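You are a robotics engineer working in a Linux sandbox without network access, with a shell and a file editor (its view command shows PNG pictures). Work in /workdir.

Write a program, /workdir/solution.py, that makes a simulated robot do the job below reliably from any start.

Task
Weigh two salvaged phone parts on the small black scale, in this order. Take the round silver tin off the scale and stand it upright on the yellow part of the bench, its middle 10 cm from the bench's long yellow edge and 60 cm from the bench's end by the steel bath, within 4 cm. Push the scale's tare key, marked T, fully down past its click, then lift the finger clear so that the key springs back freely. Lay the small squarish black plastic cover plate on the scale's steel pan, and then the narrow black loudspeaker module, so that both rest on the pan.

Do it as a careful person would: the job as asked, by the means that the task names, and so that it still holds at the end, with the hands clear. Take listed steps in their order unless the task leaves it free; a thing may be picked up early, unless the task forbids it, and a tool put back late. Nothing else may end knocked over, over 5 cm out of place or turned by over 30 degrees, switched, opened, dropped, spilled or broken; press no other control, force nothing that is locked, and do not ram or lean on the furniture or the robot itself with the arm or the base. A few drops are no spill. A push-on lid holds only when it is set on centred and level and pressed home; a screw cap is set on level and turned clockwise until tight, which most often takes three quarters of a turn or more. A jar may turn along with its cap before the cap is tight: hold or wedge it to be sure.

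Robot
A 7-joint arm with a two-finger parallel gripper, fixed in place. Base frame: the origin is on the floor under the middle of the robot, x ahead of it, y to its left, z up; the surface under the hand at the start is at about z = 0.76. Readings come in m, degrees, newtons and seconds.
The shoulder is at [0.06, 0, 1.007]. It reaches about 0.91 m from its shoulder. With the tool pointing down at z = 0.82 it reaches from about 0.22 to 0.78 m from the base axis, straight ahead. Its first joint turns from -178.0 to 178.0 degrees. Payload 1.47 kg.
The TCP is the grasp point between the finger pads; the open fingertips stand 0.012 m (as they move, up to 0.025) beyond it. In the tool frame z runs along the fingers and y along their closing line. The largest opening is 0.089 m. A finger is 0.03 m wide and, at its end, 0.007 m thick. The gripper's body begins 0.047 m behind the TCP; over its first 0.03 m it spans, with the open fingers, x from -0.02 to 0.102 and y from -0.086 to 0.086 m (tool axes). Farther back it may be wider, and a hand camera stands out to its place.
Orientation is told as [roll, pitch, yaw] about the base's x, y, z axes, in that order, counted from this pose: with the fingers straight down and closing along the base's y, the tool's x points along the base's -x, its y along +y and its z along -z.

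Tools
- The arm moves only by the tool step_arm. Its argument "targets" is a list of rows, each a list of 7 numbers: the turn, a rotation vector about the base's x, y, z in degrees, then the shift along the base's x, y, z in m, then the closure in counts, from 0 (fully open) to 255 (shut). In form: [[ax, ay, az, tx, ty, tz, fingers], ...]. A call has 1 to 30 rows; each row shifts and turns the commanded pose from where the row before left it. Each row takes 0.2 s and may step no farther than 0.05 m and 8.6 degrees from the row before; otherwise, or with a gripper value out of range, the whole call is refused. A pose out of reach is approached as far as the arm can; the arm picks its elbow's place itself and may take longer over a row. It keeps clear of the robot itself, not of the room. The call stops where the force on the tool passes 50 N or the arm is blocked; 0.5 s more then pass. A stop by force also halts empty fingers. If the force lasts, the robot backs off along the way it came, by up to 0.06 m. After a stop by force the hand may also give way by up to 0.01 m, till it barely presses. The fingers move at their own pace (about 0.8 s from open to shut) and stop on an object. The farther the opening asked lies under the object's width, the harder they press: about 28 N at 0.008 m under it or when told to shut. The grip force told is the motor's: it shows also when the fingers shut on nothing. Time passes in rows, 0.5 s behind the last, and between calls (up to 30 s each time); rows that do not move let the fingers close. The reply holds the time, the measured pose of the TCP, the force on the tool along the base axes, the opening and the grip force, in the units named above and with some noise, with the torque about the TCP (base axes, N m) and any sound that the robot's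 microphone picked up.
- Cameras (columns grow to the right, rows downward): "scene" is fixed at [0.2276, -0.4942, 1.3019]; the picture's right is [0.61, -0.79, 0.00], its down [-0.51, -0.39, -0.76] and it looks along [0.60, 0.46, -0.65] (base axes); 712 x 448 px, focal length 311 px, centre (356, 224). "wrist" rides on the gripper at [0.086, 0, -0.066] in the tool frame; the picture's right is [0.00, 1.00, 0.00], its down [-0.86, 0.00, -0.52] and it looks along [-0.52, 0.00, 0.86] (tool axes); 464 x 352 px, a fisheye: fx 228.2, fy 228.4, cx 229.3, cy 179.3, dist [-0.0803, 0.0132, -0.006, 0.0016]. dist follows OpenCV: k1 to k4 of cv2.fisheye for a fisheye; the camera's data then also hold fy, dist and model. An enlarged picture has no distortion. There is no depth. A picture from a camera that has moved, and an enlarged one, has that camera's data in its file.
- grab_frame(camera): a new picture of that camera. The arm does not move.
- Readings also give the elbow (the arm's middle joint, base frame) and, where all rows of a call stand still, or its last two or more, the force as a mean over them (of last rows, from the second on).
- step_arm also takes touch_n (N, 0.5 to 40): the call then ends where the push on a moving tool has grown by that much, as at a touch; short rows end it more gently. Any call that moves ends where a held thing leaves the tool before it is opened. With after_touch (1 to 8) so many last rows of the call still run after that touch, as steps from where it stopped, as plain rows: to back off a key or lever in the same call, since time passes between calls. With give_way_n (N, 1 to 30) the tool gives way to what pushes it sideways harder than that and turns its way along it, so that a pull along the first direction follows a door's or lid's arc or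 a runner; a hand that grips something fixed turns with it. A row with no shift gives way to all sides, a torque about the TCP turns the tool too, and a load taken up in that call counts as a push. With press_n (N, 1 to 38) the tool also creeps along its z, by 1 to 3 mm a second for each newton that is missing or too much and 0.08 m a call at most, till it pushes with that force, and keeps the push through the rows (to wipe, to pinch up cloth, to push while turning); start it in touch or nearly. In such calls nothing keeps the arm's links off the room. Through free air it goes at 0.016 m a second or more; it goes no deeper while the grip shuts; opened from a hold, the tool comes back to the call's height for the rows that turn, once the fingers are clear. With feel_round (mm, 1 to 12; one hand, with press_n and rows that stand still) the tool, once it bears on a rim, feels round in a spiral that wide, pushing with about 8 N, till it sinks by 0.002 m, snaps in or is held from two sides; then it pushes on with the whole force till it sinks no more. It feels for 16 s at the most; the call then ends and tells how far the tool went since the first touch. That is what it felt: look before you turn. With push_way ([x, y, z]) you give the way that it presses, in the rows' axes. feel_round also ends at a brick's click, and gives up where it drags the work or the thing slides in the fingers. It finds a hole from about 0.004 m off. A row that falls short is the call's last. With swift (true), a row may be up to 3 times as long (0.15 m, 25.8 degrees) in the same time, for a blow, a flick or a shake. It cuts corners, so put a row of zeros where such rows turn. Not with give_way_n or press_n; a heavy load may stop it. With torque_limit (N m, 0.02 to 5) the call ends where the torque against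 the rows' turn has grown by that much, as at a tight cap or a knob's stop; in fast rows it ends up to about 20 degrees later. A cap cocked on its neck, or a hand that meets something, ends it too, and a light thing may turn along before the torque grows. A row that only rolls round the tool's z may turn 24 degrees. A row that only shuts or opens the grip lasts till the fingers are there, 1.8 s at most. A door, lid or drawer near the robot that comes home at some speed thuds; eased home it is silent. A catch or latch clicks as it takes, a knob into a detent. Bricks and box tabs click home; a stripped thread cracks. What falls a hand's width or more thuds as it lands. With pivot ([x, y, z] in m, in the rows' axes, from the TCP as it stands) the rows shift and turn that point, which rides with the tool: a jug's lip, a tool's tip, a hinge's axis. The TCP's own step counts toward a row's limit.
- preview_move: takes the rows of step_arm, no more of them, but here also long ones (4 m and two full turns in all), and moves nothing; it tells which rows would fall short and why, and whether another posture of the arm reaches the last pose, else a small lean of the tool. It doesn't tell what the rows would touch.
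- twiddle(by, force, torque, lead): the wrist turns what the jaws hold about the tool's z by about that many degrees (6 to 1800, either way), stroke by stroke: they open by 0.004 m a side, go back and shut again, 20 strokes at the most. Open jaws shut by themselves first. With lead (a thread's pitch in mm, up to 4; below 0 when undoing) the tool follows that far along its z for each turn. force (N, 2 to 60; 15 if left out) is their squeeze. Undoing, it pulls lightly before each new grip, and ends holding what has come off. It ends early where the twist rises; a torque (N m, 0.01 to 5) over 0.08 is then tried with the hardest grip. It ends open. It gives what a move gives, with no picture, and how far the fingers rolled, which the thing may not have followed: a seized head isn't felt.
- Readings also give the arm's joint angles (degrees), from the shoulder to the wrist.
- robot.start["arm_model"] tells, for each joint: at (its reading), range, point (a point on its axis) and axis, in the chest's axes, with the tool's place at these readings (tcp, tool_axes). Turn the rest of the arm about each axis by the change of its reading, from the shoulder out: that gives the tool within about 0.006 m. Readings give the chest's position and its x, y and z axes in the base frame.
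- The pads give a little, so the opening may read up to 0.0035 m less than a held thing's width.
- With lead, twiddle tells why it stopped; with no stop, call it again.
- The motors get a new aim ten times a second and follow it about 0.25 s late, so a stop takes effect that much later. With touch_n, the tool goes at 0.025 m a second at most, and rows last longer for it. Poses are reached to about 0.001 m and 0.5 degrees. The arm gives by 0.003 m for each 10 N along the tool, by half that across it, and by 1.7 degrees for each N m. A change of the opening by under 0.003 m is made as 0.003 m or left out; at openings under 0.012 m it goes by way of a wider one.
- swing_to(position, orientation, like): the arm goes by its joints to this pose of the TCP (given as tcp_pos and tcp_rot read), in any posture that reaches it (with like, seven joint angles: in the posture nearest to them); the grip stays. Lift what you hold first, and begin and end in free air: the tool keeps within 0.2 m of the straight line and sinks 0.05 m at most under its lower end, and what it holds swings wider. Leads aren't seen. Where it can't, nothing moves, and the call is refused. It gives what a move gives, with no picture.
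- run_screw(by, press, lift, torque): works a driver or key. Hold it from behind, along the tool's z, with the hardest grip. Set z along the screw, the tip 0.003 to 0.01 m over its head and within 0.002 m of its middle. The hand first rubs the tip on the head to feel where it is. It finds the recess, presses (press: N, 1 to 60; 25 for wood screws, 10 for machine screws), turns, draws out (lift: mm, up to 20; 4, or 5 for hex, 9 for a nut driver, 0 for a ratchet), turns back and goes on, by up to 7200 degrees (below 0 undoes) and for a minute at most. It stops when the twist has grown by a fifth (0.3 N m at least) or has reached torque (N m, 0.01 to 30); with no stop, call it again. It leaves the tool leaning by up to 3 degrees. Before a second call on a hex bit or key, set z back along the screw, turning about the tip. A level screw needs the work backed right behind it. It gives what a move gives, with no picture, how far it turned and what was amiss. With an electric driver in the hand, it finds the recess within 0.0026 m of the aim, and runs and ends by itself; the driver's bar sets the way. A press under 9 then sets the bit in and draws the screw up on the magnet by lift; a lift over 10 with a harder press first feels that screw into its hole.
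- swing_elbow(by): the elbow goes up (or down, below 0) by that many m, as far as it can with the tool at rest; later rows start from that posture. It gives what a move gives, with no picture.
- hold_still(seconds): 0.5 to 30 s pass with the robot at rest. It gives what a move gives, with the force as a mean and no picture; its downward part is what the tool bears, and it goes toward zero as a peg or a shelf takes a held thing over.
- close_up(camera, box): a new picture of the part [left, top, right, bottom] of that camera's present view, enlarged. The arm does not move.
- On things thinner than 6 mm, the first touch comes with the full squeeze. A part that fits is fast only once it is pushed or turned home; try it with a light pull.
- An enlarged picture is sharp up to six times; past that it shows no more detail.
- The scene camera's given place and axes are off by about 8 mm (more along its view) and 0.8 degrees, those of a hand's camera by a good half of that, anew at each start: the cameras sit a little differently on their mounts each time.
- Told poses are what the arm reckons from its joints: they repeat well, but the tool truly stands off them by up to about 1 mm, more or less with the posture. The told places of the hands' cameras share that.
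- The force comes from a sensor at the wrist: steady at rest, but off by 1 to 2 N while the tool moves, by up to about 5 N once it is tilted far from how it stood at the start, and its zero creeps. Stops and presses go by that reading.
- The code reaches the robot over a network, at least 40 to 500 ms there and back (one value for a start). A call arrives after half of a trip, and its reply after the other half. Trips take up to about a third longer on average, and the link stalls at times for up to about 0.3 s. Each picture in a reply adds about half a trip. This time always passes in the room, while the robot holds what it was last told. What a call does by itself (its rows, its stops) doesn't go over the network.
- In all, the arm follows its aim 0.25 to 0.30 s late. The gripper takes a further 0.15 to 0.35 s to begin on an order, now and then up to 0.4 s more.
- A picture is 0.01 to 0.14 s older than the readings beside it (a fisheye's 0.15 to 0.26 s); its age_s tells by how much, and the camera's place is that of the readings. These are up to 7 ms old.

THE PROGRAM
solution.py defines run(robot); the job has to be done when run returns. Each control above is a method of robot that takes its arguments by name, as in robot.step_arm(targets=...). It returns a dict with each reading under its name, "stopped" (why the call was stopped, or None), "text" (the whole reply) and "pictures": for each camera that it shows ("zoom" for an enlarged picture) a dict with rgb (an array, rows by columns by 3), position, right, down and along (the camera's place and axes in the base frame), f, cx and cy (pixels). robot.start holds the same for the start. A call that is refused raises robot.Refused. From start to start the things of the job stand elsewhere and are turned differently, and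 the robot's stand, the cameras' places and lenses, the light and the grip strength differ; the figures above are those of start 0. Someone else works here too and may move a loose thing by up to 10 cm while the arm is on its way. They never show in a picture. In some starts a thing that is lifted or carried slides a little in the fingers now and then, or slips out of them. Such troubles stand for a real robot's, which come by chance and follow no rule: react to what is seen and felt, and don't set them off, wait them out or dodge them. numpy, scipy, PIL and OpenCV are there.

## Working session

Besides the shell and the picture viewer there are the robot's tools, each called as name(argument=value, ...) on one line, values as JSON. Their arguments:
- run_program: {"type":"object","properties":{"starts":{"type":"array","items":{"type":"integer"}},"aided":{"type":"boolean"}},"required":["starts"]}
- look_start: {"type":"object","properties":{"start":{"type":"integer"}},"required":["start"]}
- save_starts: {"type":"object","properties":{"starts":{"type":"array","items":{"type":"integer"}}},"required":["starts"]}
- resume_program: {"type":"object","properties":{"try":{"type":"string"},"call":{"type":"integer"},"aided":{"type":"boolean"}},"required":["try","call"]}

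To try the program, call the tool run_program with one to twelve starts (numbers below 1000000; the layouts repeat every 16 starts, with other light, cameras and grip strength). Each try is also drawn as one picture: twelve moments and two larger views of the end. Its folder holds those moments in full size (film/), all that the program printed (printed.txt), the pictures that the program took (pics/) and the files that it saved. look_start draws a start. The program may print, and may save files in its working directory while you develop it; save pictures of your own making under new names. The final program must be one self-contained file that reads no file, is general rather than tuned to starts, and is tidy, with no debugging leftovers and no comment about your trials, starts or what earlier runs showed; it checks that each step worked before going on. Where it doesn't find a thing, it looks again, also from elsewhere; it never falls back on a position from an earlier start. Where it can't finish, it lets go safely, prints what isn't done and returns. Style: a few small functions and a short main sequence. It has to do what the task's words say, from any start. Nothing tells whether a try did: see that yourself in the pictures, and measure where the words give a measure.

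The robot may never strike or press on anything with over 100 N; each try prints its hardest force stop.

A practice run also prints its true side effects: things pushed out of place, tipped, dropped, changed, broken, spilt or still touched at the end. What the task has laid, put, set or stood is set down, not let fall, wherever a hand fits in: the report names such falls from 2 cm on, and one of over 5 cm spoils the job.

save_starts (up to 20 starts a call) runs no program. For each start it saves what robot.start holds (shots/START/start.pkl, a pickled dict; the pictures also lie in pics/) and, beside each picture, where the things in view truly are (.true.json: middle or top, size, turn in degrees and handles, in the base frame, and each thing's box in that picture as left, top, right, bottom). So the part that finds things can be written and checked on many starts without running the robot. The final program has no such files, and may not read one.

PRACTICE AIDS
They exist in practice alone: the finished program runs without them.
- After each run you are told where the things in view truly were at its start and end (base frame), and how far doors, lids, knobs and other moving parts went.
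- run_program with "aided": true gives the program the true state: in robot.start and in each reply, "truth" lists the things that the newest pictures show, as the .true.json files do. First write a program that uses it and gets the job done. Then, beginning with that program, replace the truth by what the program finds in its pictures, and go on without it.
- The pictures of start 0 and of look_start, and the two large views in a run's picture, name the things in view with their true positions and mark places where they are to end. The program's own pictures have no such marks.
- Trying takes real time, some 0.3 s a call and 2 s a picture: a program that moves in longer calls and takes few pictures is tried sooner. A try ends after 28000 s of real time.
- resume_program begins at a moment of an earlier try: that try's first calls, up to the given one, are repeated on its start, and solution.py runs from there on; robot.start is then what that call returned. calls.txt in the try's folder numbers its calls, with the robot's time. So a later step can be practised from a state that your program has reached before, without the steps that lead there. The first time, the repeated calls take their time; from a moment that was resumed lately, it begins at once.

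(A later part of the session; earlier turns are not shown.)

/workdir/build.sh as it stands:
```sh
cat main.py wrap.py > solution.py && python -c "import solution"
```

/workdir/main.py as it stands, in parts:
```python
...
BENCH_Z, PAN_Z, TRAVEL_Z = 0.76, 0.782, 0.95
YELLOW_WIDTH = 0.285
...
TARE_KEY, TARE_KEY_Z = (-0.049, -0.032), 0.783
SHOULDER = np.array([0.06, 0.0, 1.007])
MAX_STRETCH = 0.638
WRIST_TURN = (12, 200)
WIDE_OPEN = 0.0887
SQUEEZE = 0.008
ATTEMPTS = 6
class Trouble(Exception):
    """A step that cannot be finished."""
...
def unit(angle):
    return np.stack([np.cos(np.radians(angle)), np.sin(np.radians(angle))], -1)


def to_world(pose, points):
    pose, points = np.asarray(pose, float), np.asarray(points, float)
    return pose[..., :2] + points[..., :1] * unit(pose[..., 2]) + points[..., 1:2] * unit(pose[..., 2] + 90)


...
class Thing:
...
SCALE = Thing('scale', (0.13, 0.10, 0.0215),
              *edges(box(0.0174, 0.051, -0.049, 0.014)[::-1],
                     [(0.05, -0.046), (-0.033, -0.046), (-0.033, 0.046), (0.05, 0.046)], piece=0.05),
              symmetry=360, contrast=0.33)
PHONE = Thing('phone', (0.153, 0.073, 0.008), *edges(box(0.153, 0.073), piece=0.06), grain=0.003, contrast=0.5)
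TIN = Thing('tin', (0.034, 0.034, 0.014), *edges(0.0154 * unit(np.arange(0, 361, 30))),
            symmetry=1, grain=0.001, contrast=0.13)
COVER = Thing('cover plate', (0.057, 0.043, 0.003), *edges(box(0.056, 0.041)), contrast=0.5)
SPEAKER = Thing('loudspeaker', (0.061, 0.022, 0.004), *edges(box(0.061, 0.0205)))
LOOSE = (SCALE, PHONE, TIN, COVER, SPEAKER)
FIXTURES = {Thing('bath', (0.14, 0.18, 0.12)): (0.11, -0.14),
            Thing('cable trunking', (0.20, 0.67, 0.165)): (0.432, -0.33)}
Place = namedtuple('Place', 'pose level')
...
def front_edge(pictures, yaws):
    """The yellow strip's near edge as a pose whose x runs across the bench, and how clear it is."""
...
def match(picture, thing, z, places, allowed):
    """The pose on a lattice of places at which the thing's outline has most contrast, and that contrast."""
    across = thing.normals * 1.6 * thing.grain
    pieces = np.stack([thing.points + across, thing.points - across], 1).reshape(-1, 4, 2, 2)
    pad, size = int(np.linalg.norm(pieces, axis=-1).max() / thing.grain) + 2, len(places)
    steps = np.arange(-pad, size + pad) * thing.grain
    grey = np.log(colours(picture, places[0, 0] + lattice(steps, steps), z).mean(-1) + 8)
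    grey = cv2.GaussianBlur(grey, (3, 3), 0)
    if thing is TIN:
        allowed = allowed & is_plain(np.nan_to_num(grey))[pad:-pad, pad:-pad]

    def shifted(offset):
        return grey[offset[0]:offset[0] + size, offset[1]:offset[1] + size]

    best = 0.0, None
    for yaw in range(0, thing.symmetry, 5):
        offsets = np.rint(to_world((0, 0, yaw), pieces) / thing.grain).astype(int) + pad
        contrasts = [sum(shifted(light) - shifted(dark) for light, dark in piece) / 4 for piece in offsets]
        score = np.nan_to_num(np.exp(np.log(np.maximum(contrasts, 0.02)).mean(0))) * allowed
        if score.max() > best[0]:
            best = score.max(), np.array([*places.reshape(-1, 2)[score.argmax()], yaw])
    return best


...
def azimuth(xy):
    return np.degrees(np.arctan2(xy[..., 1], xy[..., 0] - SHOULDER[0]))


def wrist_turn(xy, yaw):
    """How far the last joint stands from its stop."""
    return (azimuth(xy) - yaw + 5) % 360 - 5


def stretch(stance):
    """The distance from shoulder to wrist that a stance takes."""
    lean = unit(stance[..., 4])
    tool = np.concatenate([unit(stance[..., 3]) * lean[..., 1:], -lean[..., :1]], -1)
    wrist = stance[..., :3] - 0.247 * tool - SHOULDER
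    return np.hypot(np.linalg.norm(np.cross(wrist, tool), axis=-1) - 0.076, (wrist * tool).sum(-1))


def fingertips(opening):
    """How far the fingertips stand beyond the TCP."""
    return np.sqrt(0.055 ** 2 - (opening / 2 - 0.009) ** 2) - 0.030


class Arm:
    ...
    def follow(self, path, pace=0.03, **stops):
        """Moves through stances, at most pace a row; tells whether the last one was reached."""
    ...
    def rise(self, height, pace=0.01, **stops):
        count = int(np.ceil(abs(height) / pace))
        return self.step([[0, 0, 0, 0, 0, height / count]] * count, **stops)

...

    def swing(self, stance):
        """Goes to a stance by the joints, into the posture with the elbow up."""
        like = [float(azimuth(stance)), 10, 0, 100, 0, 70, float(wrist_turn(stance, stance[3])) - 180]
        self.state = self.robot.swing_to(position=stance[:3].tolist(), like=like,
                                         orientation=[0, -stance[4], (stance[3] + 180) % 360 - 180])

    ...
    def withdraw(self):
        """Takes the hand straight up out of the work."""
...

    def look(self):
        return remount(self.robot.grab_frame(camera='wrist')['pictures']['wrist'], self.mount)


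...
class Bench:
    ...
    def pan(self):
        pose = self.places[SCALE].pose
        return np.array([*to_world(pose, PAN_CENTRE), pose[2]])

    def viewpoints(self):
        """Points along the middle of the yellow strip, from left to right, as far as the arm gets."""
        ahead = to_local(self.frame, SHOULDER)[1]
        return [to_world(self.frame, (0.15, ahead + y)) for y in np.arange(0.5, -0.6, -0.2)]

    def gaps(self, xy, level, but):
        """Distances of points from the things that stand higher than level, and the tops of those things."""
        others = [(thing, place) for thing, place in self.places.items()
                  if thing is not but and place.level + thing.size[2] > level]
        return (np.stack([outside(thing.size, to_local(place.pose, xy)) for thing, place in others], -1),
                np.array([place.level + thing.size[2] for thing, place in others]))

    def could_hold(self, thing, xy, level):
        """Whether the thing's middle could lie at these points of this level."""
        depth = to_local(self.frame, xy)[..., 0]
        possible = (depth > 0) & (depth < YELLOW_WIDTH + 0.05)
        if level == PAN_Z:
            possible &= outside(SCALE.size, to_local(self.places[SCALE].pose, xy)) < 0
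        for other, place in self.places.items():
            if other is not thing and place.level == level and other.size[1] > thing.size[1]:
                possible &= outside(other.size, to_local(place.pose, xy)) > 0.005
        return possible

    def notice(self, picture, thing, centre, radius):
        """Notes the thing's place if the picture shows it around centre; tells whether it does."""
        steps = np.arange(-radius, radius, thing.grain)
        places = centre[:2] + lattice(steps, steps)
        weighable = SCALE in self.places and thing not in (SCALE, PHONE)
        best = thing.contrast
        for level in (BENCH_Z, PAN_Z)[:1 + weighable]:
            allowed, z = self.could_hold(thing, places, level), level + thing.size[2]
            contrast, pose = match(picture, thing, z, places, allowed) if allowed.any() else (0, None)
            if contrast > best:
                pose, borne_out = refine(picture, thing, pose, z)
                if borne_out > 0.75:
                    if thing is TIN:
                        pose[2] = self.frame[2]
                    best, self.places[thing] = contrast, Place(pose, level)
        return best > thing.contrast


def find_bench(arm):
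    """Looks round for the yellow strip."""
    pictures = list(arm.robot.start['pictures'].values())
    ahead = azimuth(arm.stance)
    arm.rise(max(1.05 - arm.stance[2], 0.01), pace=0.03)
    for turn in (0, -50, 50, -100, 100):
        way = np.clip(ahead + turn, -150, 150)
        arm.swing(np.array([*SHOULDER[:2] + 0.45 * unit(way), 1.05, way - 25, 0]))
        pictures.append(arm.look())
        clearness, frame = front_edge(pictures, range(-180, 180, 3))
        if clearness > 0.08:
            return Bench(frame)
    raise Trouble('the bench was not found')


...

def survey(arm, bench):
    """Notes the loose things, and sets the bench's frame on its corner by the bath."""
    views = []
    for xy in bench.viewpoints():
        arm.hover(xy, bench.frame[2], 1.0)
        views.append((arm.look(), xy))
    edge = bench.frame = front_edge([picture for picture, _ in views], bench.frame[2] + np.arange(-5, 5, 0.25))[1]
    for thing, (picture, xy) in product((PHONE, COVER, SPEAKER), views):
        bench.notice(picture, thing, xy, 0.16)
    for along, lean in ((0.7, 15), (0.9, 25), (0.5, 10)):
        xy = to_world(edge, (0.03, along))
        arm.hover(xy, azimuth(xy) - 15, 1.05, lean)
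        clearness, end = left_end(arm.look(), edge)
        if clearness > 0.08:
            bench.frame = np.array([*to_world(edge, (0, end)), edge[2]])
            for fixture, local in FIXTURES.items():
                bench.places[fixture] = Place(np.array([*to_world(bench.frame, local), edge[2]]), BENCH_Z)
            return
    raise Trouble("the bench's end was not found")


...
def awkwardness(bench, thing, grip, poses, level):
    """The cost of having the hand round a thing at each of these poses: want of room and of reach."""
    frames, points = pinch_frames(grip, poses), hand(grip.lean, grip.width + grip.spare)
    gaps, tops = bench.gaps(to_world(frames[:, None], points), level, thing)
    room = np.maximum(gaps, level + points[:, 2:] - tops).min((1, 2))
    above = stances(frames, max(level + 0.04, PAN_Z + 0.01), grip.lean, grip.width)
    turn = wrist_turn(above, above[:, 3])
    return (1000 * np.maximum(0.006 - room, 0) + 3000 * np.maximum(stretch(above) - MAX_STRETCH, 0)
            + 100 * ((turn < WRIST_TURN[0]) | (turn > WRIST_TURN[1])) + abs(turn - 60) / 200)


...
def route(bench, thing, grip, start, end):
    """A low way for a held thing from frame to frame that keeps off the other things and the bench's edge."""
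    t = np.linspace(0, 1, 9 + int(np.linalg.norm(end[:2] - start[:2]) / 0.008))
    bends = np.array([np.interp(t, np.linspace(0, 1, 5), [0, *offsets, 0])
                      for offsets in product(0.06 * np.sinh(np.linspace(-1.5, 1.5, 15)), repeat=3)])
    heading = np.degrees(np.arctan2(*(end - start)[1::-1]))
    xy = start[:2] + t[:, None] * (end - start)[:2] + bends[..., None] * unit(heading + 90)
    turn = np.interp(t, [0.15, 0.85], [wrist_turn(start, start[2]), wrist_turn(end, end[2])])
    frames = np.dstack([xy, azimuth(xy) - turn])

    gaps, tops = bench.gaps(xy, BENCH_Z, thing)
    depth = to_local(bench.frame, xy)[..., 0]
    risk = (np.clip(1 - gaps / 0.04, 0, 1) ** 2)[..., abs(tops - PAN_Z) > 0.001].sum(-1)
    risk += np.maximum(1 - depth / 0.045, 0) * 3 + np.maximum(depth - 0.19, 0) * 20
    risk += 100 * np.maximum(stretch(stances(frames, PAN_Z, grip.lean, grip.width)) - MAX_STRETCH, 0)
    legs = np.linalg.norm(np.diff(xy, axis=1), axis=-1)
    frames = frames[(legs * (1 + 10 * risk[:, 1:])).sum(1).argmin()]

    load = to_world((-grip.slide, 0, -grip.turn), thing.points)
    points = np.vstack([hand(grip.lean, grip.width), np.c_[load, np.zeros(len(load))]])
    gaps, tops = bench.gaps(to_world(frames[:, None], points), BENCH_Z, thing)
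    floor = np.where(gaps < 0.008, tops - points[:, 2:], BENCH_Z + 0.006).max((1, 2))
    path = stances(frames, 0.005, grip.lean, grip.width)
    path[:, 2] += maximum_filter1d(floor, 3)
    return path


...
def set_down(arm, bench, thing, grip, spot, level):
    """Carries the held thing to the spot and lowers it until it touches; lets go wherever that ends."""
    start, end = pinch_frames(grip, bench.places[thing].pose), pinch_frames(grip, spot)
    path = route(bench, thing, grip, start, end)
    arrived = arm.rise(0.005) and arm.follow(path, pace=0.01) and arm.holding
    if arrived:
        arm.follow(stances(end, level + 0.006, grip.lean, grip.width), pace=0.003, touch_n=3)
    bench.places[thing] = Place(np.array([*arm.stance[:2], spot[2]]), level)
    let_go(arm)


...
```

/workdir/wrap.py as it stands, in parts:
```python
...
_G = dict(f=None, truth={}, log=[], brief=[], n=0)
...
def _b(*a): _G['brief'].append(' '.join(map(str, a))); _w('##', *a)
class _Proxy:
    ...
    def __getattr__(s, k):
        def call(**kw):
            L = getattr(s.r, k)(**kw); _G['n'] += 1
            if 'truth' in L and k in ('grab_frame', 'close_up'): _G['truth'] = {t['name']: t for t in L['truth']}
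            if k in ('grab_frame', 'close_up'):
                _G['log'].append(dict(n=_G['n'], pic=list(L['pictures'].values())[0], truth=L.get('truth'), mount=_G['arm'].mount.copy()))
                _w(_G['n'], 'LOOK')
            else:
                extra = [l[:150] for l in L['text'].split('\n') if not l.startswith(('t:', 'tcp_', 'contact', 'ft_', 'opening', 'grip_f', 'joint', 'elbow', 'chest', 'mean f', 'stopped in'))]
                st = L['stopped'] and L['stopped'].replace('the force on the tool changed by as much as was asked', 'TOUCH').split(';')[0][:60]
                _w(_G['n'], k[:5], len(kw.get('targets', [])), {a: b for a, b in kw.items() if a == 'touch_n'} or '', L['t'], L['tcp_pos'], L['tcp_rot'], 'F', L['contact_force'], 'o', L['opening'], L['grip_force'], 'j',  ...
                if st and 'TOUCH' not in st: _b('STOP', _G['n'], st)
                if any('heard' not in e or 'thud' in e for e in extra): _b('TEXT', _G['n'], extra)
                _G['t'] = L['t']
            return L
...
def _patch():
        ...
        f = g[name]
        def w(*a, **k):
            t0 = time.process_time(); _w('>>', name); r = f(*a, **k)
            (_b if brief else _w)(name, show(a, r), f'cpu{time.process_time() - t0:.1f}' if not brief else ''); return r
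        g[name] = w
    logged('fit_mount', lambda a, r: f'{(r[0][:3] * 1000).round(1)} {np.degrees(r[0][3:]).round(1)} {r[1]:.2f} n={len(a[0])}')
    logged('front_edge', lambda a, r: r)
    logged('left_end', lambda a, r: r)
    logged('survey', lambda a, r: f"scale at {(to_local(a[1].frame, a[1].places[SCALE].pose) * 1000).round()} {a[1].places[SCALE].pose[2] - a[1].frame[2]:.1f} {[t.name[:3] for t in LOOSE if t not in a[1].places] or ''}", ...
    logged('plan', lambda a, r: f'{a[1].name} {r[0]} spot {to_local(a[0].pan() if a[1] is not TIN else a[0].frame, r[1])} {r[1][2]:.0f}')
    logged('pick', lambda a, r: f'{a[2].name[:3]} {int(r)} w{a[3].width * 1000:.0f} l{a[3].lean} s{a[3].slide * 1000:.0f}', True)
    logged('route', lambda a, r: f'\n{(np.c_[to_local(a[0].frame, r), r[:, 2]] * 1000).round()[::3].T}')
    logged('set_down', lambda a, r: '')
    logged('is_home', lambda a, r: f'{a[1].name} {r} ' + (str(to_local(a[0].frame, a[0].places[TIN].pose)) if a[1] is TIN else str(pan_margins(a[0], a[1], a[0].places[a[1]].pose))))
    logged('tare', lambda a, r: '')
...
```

```bash
cd /workdir && python - <<'E'
s=open('main.py').read()
def rep(a,b):
    global s
    assert s.count(a)==1,(s.count(a),a)
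    s=s.replace(a,b)
rep("WRIST_TURN = (12, 200)","WRIST_TURN = (-8, 200)")
rep("SQUEEZE = 0.008","SQUEEZE = 0.010")
rep("contrast=0.13)","contrast=0.145)")
rep("LOOSE = (SCALE, PHONE, TIN, COVER, SPEAKER)\n","KEY = Thing('tare key', (0.019, 0.019, TARE_KEY_Z - BENCH_Z))\n")
rep("(azimuth(xy) - yaw + 5) % 360 - 5","(azimuth(xy) - yaw + 70) % 360 - 70")
rep('''def fingertips(''','''def within_reach(stance):
    """The stance, drawn in towards the robot as far as need be."""
    stance = np.array(stance, float)
    while stretch(stance) > MAX_STRETCH:
        stance[:2] -= 0.005 * unit(azimuth(stance))
    return stance


def fingertips(''')
a=s.index("    def swing(self"); b=s.index("    def look(self")
s=s[:a]+'''    def withdraw(self, z=TRAVEL_Z):
        """Takes the hand up out of the work."""
        if self.stance[2] < z - 0.045:
            self.rise(0.04)
        x, y, now, yaw, lean = self.stance
        if now < z - 0.005:
            self.follow(within_reach([x, y, z, yaw, lean]))

    def square_up(self, way):
        """Swings the arm, high above the bench, to face this way with the elbow up."""
        self.withdraw(1.05)
        self.state = self.robot.swing_to(position=[*map(float, SHOULDER[:2] + 0.45 * unit(way)), 1.05],
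                                         orientation=[0, 0, float(way) - 25], like=[float(way), 10, 0, 100, 0, 70, -155])

    def hover(self, xy, yaw, z=TRAVEL_Z, lean=0):
        """Opens the hand above xy, or as near to it and to yaw as the arm easily gets."""
        yaw = azimuth(xy) - np.clip(wrist_turn(xy, yaw), 12, WRIST_TURN[1])
        stance = within_reach([*xy[:2], z, yaw, lean])
        self.opening = WIDE_OPEN
        if abs(self.state['joint angles'][2]) > 50 or not self.follow(stance):
            self.square_up(azimuth(self.stance))
            if not self.follow(stance):
                raise Trouble('the arm is blocked')

'''+s[b:]
rep('''    arm.rise(max(1.05 - arm.stance[2], 0.01), pace=0.03)
    for turn in (0, -50, 50, -100, 100):
        way = np.clip(ahead + turn, -150, 150)
        arm.swing(np.array([*SHOULDER[:2] + 0.45 * unit(way), 1.05, way - 25, 0]))
''','''    for turn in (0, -50, -100, 50, 100):
        arm.square_up(np.clip(ahead + turn, -150, 150))
''')
rep('''    def gaps(self, xy, level, but):''','''    def gaps(self, xy, level, *but):''')
rep("if thing is not but and","if thing not in but and")
rep("(depth > 0) & (depth < YELLOW_WIDTH + 0.05)","(depth > 0) & (depth < YELLOW_WIDTH + 0.1)")
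rep('''                    if thing is TIN:
                        pose[2] = self.frame[2]
                    best, self.places[thing] = contrast, Place(pose, level)
''','''                    best = contrast
                    self.note(thing, pose, level)
''')
rep('''    def notice(self''','''    def note(self, thing, pose, level=BENCH_Z):
        self.places[thing] = Place(np.array([*pose[:2], self.frame[2] if thing is TIN else pose[2]]), level)
        if thing is SCALE:
            self.note(KEY, [*to_world(pose, TARE_KEY), pose[2]])

    def notice(self''')
a=s.index("    views = []\n    for xy in bench.viewpoints():"); b=s.index("    for along, lean in ((0.7")
s=s[:a]+'''    pictures, wanted = [], (PHONE, COVER, SPEAKER)
    for xy in bench.viewpoints():
        arm.hover(xy, bench.frame[2], 1.0)
        pictures.append(arm.look())
        for thing in wanted:
            bench.notice(pictures[-1], thing, xy, 0.16)
        if len(pictures) > 2 and all(thing in bench.places for thing in wanted):
            break
    _, edge = front_edge(pictures, bench.frame[2] + np.arange(-5, 5, 0.25))
'''+s[b:]
rep("bench.places[fixture] = Place(np.array([*to_world(bench.frame, local), edge[2]]), BENCH_Z)","bench.note(fixture, [*to_world(bench.frame, local), edge[2]])")
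rep('''    return (1000 * np.maximum(0.006 - room, 0) + 3000 * np.maximum(stretch(above) - MAX_STRETCH, 0)
            + 100 * ((turn < WRIST_TURN[0]) | (turn > WRIST_TURN[1])) + abs(turn - 60) / 200)''','''    excess = stretch(above) - MAX_STRETCH
    impossible = (excess > 0.005) | (turn < WRIST_TURN[0]) | (turn > WRIST_TURN[1])
    return (100 * impossible + 1000 * np.maximum(0.006 - room, 0) + 300 * np.maximum(excess + 0.003, 0)
            + abs(turn - 60) / 200 + np.maximum(10 - turn, 0) / 10)''')
rep('''    gaps, tops = bench.gaps(xy, BENCH_Z, thing)
    depth''','''    gaps, _ = bench.gaps(xy, BENCH_Z, thing, SCALE, KEY)
    depth''')
rep("(np.clip(1 - gaps / 0.04, 0, 1) ** 2)[..., abs(tops - PAN_Z) > 0.001].sum(-1)","(np.clip(1 - gaps / 0.04, 0, 1) ** 2).sum(-1)")
rep("bench.places[thing] = Place(np.array([*arm.stance[:2], spot[2]]), level)","bench.note(thing, [*arm.stance[:2], spot[2]], level)")
rep("""    survey(arm, bench)
    return bench""","""    survey(arm, bench)
    bench.note(TIN, bench.pan(), PAN_Z)
    return bench""")
open('main.py','w').write(s)
w=open('wrap.py').read()
w=w.replace("for t in LOOSE if","for t in (PHONE, COVER, SPEAKER) if").replace("_b('TEXT', _G['n'], extra)","_b('TEXT', _G['n'], str(extra)[:70])").replace("[:1200]","[:700]")
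open('wrap.py','w').write(w)
E
sh build.sh
```

```text
(no output)
```

run_program(starts=[24,25,30,18,19,22,23,26], aided=true)

```text
start 24: the program ran to its end; ended at 196 s after 129 calls; force stops 0; side effects: none; picture: runs/010_start24/film.png
truly, at the start (base frame, m): solder paste tin middle [0.038, 0.717, 0.789], turned 135.0 degrees; yellow bench top top [0.608, 0.184, 0.76], turned 135.0 degrees; tare key middle [0.016, 0.65, 0.781], slid to -0.0 (shut 0.0, open 0.002); main board cover middle [0.461, 0.39, 0.761], turned -3.0 degrees; scale pan top [0.038, 0.717, 0.782], turned 135.0 degrees; loudspeaker module middle [0.266, 0.596, 0.762], turned -54.0 degrees; red phone middle [0.205, 0.672, 0.764], turned 139.0 degrees; parts scale middle [0.028, 0.707, 0.771], turned -45.0 degrees
truly, at the end (base frame, m): solder paste tin middle [0.183, 0.549, 0.767], turned 135.0 degrees; yellow bench top top [0.608, 0.184, 0.76], turned 135.0 degrees; tare key middle [0.016, 0.65, 0.781], slid to -0.0 (shut 0.0, open 0.002); main board cover middle [0.012, 0.719, 0.783], turned 34.0 degrees; scale pan top [0.038, 0.717, 0.782], turned 135.0 degrees; loudspeaker module middle [0.053, 0.688, 0.784], turned -40.0 degrees; parts scale middle [0.028, 0.707, 0.771], turned -45.0 degrees; bath start key middle [-0.132, 0.798, 0.792], slid to -0.0 (shut 0.0, open 0.002); red phone middle [0.205, 0.672, 0.764], turned 139.0 degrees; ultrasonic bath middle [-0.127, 0.877, 0.818], turned -45.0 degrees; ultrasonic bath cord middle [-0.035, 0.983, 0.772]; battery charger plug middle [0.228, 0.935, 0.845], turned 135.0 degrees; ultrasonic bath plug middle [0.013, 1.031, 0.845], turned -45.0 degrees; heat pad plug middle [0.327, 0.836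, 0.845], turned 135.0 degrees; soldering station plug middle [0.122, 1.041, 0.845], turned 135.0 degrees
truly, parts that move: tare key slides from 0 (shut) to 2 (open) mm: -0 at the start, -0 to 1.5 on the way, -0 at the end; bath start key slides from 0 (shut) to 2 (open) mm: -0 at the start, -0 to -0 on the way, -0 at the end
Done.
survey scale at [ 102. -376.] -1.0   | pick tin 1 w34 l6 s0  | pick cov 1 w43 l6 s0  | STOP 79 stopped in row 12: the held thing left the tool | pick cov 1 w43 l6 s0  | pick lou 1 w22 l0 s0  t 196.2

start 25: the program ran to its end; ended at 180 s after 107 calls; force stops 0; side effects: none; picture: runs/010_start25/film.png
truly, at the start (base frame, m): solder paste tin middle [0.484, 0.48, 0.789], turned 90.0 degrees; yellow bench top top [0.51, -0.3, 0.76], turned 90.0 degrees; tare key middle [0.421, 0.448, 0.781], slid to -0.0 (shut 0.0, open 0.002); main board cover middle [0.581, 0.057, 0.761], turned -65.0 degrees; scale pan top [0.484, 0.48, 0.782], turned 90.0 degrees; loudspeaker module middle [0.601, 0.511, 0.762], turned 132.0 degrees; red phone middle [0.57, 0.33, 0.764], turned 94.0 degrees; display panel middle [0.746, -0.131, 0.761], turned 91.0 degrees
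truly, at the end (base frame, m): solder paste tin middle [0.471, 0.255, 0.767], turned 90.0 degrees; tare key middle [0.421, 0.448, 0.781], slid to -0.0 (shut 0.0, open 0.002); main board cover middle [0.47, 0.501, 0.783], turned -13.0 degrees; scale pan top [0.484, 0.48, 0.782], turned 90.0 degrees; loudspeaker module middle [0.474, 0.452, 0.784], turned 95.0 degrees; parts scale middle [0.47, 0.48, 0.771], turned -90.0 degrees; bath start key middle [0.421, 0.658, 0.792], slid to -0.0 (shut 0.0, open 0.002); ultrasonic bath middle [0.48, 0.71, 0.818], turned -90.0 degrees; red phone middle [0.57, 0.33, 0.764], turned 94.0 degrees; ultrasonic bath cord middle [0.62, 0.72, 0.772]; ultrasonic bath plug middle [0.688, 0.72, 0.845], turned -90.0 degrees; soldering station cord middle [0.833, 0.643, 0.774]
truly, parts that move: tare key slides from 0 (shut) to 2 (open) mm: -0 at the start, -0 to 1.5 on the way, -0 at the end; bath start key slides from 0 (shut) to 2 (open) mm: -0 at the start, -0 to -0 on the way, -0 at the end
Done.
survey scale at [  93. -370.] 0.6   | pick tin 1 w34 l0 s0  | pick cov 1 w43 l0 s0  | pick lou 1 w22 l9 s0  t 180.0

start 30: the program ran to its end; ended at 248 s after 154 calls; force stops 0; side effects: none; picture: runs/010_start30/film.png
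truly, at the start (base frame, m): solder paste tin middle [0.038, 0.717, 0.789], turned 135.0 degrees; yellow bench top top [0.608, 0.184, 0.76], turned 135.0 degrees; tare key middle [0.016, 0.65, 0.781], slid to -0.0 (shut 0.0, open 0.002); main board cover middle [0.324, 0.474, 0.761], turned -4.0 degrees; scale pan top [0.038, 0.717, 0.782], turned 135.0 degrees; loudspeaker module middle [0.098, 0.533, 0.762], turned -162.0 degrees; red phone middle [0.205, 0.672, 0.764], turned 139.0 degrees; parts scale middle [0.028, 0.707, 0.771], turned -45.0 degrees
truly, at the end (base frame, m): solder paste tin middle [0.185, 0.55, 0.767], turned 135.0 degrees; tare key middle [0.016, 0.65, 0.781], slid to -0.0 (shut 0.0, open 0.002); main board cover middle [0.013, 0.717, 0.783], turned 34.0 degrees; scale pan top [0.038, 0.717, 0.782], turned 135.0 degrees; loudspeaker module middle [0.068, 0.704, 0.784], turned -40.0 degrees; parts scale middle [0.028, 0.707, 0.771], turned -45.0 degrees; bath start key middle [-0.132, 0.798, 0.792], slid to -0.0 (shut 0.0, open 0.002); red phone middle [0.205, 0.672, 0.764], turned 139.0 degrees; ultrasonic bath middle [-0.127, 0.877, 0.818], turned -45.0 degrees; battery charger plug middle [0.228, 0.935, 0.845], turned 135.0 degrees; ultrasonic bath cord middle [-0.035, 0.983, 0.772]; ultrasonic bath plug middle [0.013, 1.031, 0.845], turned -45.0 degrees; heat pad plug middle [0.327, 0.836, 0.845], turned 135.0 degrees; soldering station plug middle [0.122, 1.041, 0.845], turned 135.0 degrees
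truly, parts that move: tare key slides from 0 (shut) to 2 (open) mm: -0 at the start, -0 to 1.5 on the way, -0 at the end; bath start key slides from 0 (shut) to 2 (open) mm: -0 at the start, -0 to -0 on the way, -0 at the end; clamp jaw turns from -17 (shut) to 30 (open) degrees: -0.4 at the start, -0.4 to -0.4 on the way, -0.4 at the end; clamp jaw turns from -17 (shut) to 30 (open) degrees: -0.4 at the start, -0.4 to -0.4 on the way, -0.4 at the end; clamp jaw turns from -17 (shut) to 30 (open) degrees: -0.4 at the start, -0.4 to -0.4 on the way, -0.4 at the end; clamp jaw turns from -17 (shut) to 30 (open) degrees: -0.4 at the start, -0.4 to -0.4 on the way, -0.4 at the end
Done.
survey scale at [  97. -382.] 0.0   | pick tin 1 w34 l6 s0  | pick cov 1 w43 l9 s0  | STOP 89 stopped in row 6: the held thing left the tool | pick cov 0 w43 l9 s0  | pick cov 1 w43 l9 s0  | pick lou 1 w22 l0 s0  t 247.3

start 18: the program ran to its end; ended at 201 s after 130 calls; force stops 0; side effects: none; picture: runs/010_start18/film.png
truly, at the start (base frame, m): solder paste tin middle [0.074, 0.682, 0.789], turned 135.0 degrees; yellow bench top top [0.643, 0.148, 0.76], turned 135.0 degrees; tare key middle [0.052, 0.614, 0.781], slid to -0.0 (shut 0.0, open 0.002); main board cover middle [0.413, 0.438, 0.761], turned 144.0 degrees; scale pan top [0.074, 0.682, 0.782], turned 135.0 degrees; loudspeaker module middle [0.243, 0.439, 0.762], turned -146.0 degrees; bath start key middle [-0.097, 0.763, 0.792], slid to -0.0 (shut 0.0, open 0.002); parts scale middle [0.064, 0.672, 0.771], turned -45.0 degrees
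truly, at the end (base frame, m): solder paste tin middle [0.222, 0.513, 0.767], turned 135.0 degrees; tare key middle [0.052, 0.615, 0.781], slid to -0.0 (shut 0.0, open 0.002); main board cover middle [0.05, 0.688, 0.783], turned -146.0 degrees; scale pan top [0.074, 0.682, 0.782], turned 135.0 degrees; loudspeaker module middle [0.097, 0.667, 0.784], turned -41.0 degrees; parts scale middle [0.064, 0.672, 0.771], turned -45.0 degrees; bath start key middle [-0.097, 0.763, 0.792], slid to -0.0 (shut 0.0, open 0.002); ultrasonic bath middle [-0.092, 0.841, 0.818], turned -45.0 degrees; red phone middle [0.24, 0.636, 0.764], turned 139.0 degrees; ultrasonic bath cord middle [0.0, 0.947, 0.772]; ultrasonic bath plug middle [0.048, 0.996, 0.845], turned -45.0 degrees; battery charger plug middle [0.263, 0.899, 0.845], turned 135.0 degrees; soldering station plug middle [0.157, 1.005, 0.845], turned 135.0 degrees; soldering station cord middle [0.205, 1.044, 0.774]
truly, parts that move: tare key slides from 0 (shut) to 2 (open) mm: -0 at the start, -0 to 1.5 on the way, -0 at the end; bath start key slides from 0 (shut) to 2 (open) mm: -0 at the start, -0 to -0 on the way, -0 at the end; tweezer leaf turns from 0 (shut) to 4 (open) degrees: -0 at the start, -0 to -0 on the way, -0 at the end
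Done.
survey scale at [ 102. -371.] 0.2   | pick tin 1 w34 l0 s0  | pick cov 0 w43 l0 s0  | pick cov 1 w43 l0 s0  | STOP 82 stopped in row 6: the held thing left the tool | pick cov 1 w43 l0 s0  | pick lou 1 w22 l0 s0  t 200.7

start 19: the program ran to its end; ended at 180 s after 113 calls; force stops 0; side effects: none; picture: runs/010_start19/film.png
truly, at the start (base frame, m): solder paste tin middle [0.074, 0.682, 0.789], turned 135.0 degrees; yellow bench top top [0.643, 0.148, 0.76], turned 135.0 degrees; tare key middle [0.052, 0.614, 0.781], slid to -0.0 (shut 0.0, open 0.002); main board cover middle [0.379, 0.492, 0.761], turned -19.0 degrees; scale pan top [0.074, 0.682, 0.782], turned 135.0 degrees; loudspeaker module middle [0.371, 0.633, 0.762], turned 26.0 degrees
truly, at the end (base frame, m): solder paste tin middle [0.222, 0.513, 0.767], turned 135.0 degrees; yellow bench top top [0.643, 0.148, 0.76], turned 135.0 degrees; tare key middle [0.052, 0.615, 0.781], slid to -0.0 (shut 0.0, open 0.002); main board cover middle [0.049, 0.685, 0.783], turned 33.0 degrees; scale pan top [0.074, 0.682, 0.782], turned 135.0 degrees; loudspeaker module middle [0.092, 0.659, 0.784], turned 140.0 degrees; parts scale middle [0.064, 0.672, 0.771], turned -45.0 degrees; bath start key middle [-0.097, 0.763, 0.792], slid to -0.0 (shut 0.0, open 0.002); ultrasonic bath middle [-0.092, 0.841, 0.818], turned -45.0 degrees; red phone middle [0.24, 0.636, 0.764], turned 139.0 degrees; ultrasonic bath cord middle [0.0, 0.947, 0.772]; ultrasonic bath plug middle [0.048, 0.996, 0.845], turned -45.0 degrees; battery charger plug middle [0.263, 0.899, 0.845], turned 135.0 degrees; heat pad plug middle [0.362, 0.8, 0.845], turned 135.0 degrees; battery charger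 cord middle [0.336, 0.969, 0.77]; heat pad cord middle [0.424, 0.852, 0.771]
truly, parts that move: tare key slides from 0 (shut) to 2 (open) mm: -0 at the start, -0 to 1.5 on the way, -0 at the end; bath start key slides from 0 (shut) to 2 (open) mm: -0 at the start, -0 to -0 on the way, -0 at the end
Done.
survey scale at [ 101. -373.] 0.2   | pick tin 1 w34 l0 s0  | pick cov 1 w43 l0 s0  | pick lou 0 w61 l18 s-6  | pick lou 1 w22 l0 s0  t 180.2

start 22: the program ran to its end; ended at 184 s after 118 calls; force stops 0; side effects: none; picture: runs/010_start22/film.png
truly, at the start (base frame, m): solder paste tin middle [0.484, 0.48, 0.789], turned 90.0 degrees; yellow bench top top [0.51, -0.3, 0.76], turned 90.0 degrees; tare key middle [0.421, 0.448, 0.781], slid to -0.0 (shut 0.0, open 0.002); main board cover middle [0.629, 0.052, 0.761], turned 175.0 degrees; scale pan top [0.484, 0.48, 0.782], turned 90.0 degrees; loudspeaker module middle [0.608, 0.42, 0.762], turned 97.0 degrees; red phone middle [0.57, 0.33, 0.764], turned 94.0 degrees; parts scale middle [0.47, 0.48, 0.771], turned -90.0 degrees
truly, at the end (base frame, m): solder paste tin middle [0.469, 0.258, 0.767], turned 90.0 degrees; yellow bench top top [0.51, -0.3, 0.76], turned 90.0 degrees; tare key middle [0.421, 0.448, 0.781], slid to -0.0 (shut 0.0, open 0.002); main board cover middle [0.464, 0.5, 0.783], turned -12.0 degrees; scale pan top [0.484, 0.48, 0.782], turned 90.0 degrees; loudspeaker module middle [0.475, 0.451, 0.784], turned 95.0 degrees; parts scale middle [0.47, 0.48, 0.771], turned -90.0 degrees; bath start key middle [0.421, 0.658, 0.792], slid to -0.0 (shut 0.0, open 0.002); ultrasonic bath middle [0.48, 0.71, 0.818], turned -90.0 degrees; red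 phone middle [0.57, 0.33, 0.764], turned 94.0 degrees; ultrasonic bath cord middle [0.62, 0.72, 0.772]; ultrasonic bath plug middle [0.688, 0.72, 0.845], turned -90.0 degrees
truly, parts that move: tare key slides from 0 (shut) to 2 (open) mm: -0 at the start, -0 to 1.5 on the way, -0 at the end; bath start key slides from 0 (shut) to 2 (open) mm: -0 at the start, -0 to -0 on the way, -0 at the end; tweezer leaf turns from 0 (shut) to 4 (open) degrees: -0 at the start, -0 to -0 on the way, -0 at the end
Done.
survey scale at [  97. -380.] 0.1   | pick tin 1 w34 l0 s0  | pick cov 1 w43 l0 s0  | STOP 71 stopped in row 26: the held thing left the tool | pick cov 1 w43 l0 s0  | pick lou 1 w22 l0 s0  t 183.7

start 23: the program ran to its end; ended at 186 s after 117 calls; force stops 0; side effects: none; picture: runs/010_start23/film.png
truly, at the start (base frame, m): solder paste tin middle [0.074, 0.682, 0.789], turned 135.0 degrees; yellow bench top top [0.643, 0.148, 0.76], turned 135.0 degrees; tare key middle [0.052, 0.614, 0.781], slid to -0.0 (shut 0.0, open 0.002); main board cover middle [0.475, 0.44, 0.761], turned 93.0 degrees; scale pan top [0.074, 0.682, 0.782], turned 135.0 degrees; loudspeaker module middle [0.324, 0.527, 0.762], turned 38.0 degrees; parts scale middle [0.064, 0.672, 0.771], turned -45.0 degrees; bath start key middle [-0.097, 0.763, 0.792], slid to -0.0 (shut 0.0, open 0.002); red phone middle [0.24, 0.636, 0.764], turned 139.0 degrees; ultrasonic bath middle [-0.092, 0.841, 0.818], turned -45.0 degrees
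truly, at the end (base frame, m): solder paste tin middle [0.22, 0.511, 0.767], turned 135.0 degrees; yellow bench top top [0.643, 0.148, 0.76], turned 135.0 degrees; tare key middle [0.052, 0.615, 0.781], slid to -0.0 (shut 0.0, open 0.002); main board cover middle [0.05, 0.686, 0.783], turned -146.0 degrees; scale pan top [0.074, 0.682, 0.782], turned 135.0 degrees; loudspeaker module middle [0.087, 0.653, 0.784], turned 140.0 degrees; parts scale middle [0.064, 0.672, 0.771], turned -45.0 degrees; bath start key middle [-0.097, 0.763, 0.792], slid to -0.0 (shut 0.0, open 0.002); ultrasonic bath middle [-0.092, 0.841, 0.818], turned -45.0 degrees; red phone middle [0.24, 0.636, 0.764], turned 139.0 degrees; ultrasonic bath cord middle [0.0, 0.947, 0.772]; ultrasonic bath plug middle [0.048, 0.996, 0.845], turned -45.0 degrees; heat pad cord middle [0.424, 0.852, 0.771]
truly, parts that move: tare key slides from 0 (shut) to 2 (open) mm: -0 at the start, -0 to 1.5 on the way, -0 at the end; bath start key slides from 0 (shut) to 2 (open) mm: -0 at the start, -0 to -0 on the way, -0 at the end; pull ring turns from -18 (shut) to 194 (open) degrees: -0.3 at the start, -0.3 to -0.3 on the way, -0.3 at the end; tweezer leaf turns from 0 (shut) to 4 (open) degrees: -0 at the start, -0 to -0 on the way, -0 at the end
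Done.
survey scale at [ 105. -381.] 0.2   | pick tin 1 w34 l0 s0  | pick cov 0 w43 l0 s0  | pick cov 1 w43 l0 s0  | pick lou 1 w22 l0 s0  t 186.2

start 26: the program ran to its end; ended at 194 s after 117 calls; force stops 0; side effects: none; picture: runs/010_start26/film.png
truly, at the start (base frame, m): solder paste tin middle [0.109, 0.717, 0.789], turned 135.0 degrees; yellow bench top top [0.679, 0.184, 0.76], turned 135.0 degrees; tare key middle [0.087, 0.65, 0.781], slid to -0.0 (shut 0.0, open 0.002); main board cover middle [0.444, 0.317, 0.761], turned 94.0 degrees; scale pan top [0.109, 0.717, 0.782], turned 135.0 degrees; loudspeaker module middle [0.309, 0.412, 0.762], turned 108.0 degrees; parts scale middle [0.099, 0.707, 0.771], turned -45.0 degrees; bath start key middle [-0.061, 0.798, 0.792], slid to -0.0 (shut 0.0, open 0.002)
truly, at the end (base frame, m): solder paste tin middle [0.257, 0.548, 0.767], turned 135.0 degrees; yellow bench top top [0.679, 0.184, 0.76], turned 135.0 degrees; tare key middle [0.087, 0.65, 0.781], slid to -0.0 (shut 0.0, open 0.002); main board cover middle [0.088, 0.726, 0.783], turned -147.0 degrees; scale pan top [0.109, 0.717, 0.782], turned 135.0 degrees; loudspeaker module middle [0.123, 0.692, 0.784], turned 139.0 degrees; parts scale middle [0.099, 0.707, 0.771], turned -45.0 degrees; bath start key middle [-0.061, 0.798, 0.792], slid to -0.0 (shut 0.0, open 0.002); red phone middle [0.276, 0.672, 0.764], turned 139.0 degrees; ultrasonic bath middle [-0.057, 0.877, 0.818], turned -45.0 degrees; ultrasonic bath cord middle [0.036, 0.983, 0.772]; ultrasonic bath plug middle [0.084, 1.031, 0.845], turned -45.0 degrees
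truly, parts that move: tare key slides from 0 (shut) to 2 (open) mm: -0 at the start, -0 to 1.5 on the way, -0 at the end; bath start key slides from 0 (shut) to 2 (open) mm: -0 at the start, -0 to -0 on the way, -0 at the end; pull ring turns from -18 (shut) to 194 (open) degrees: -0.3 at the start, -0.3 to -0.3 on the way, -0.3 at the end
Done.
survey scale at [  96. -372.] 0.1   | pick tin 1 w34 l6 s0  | pick cov 0 w43 l6 s0  | pick cov 1 w43 l6 s0  | pick lou 1 w22 l0 s0  t 193.9
```

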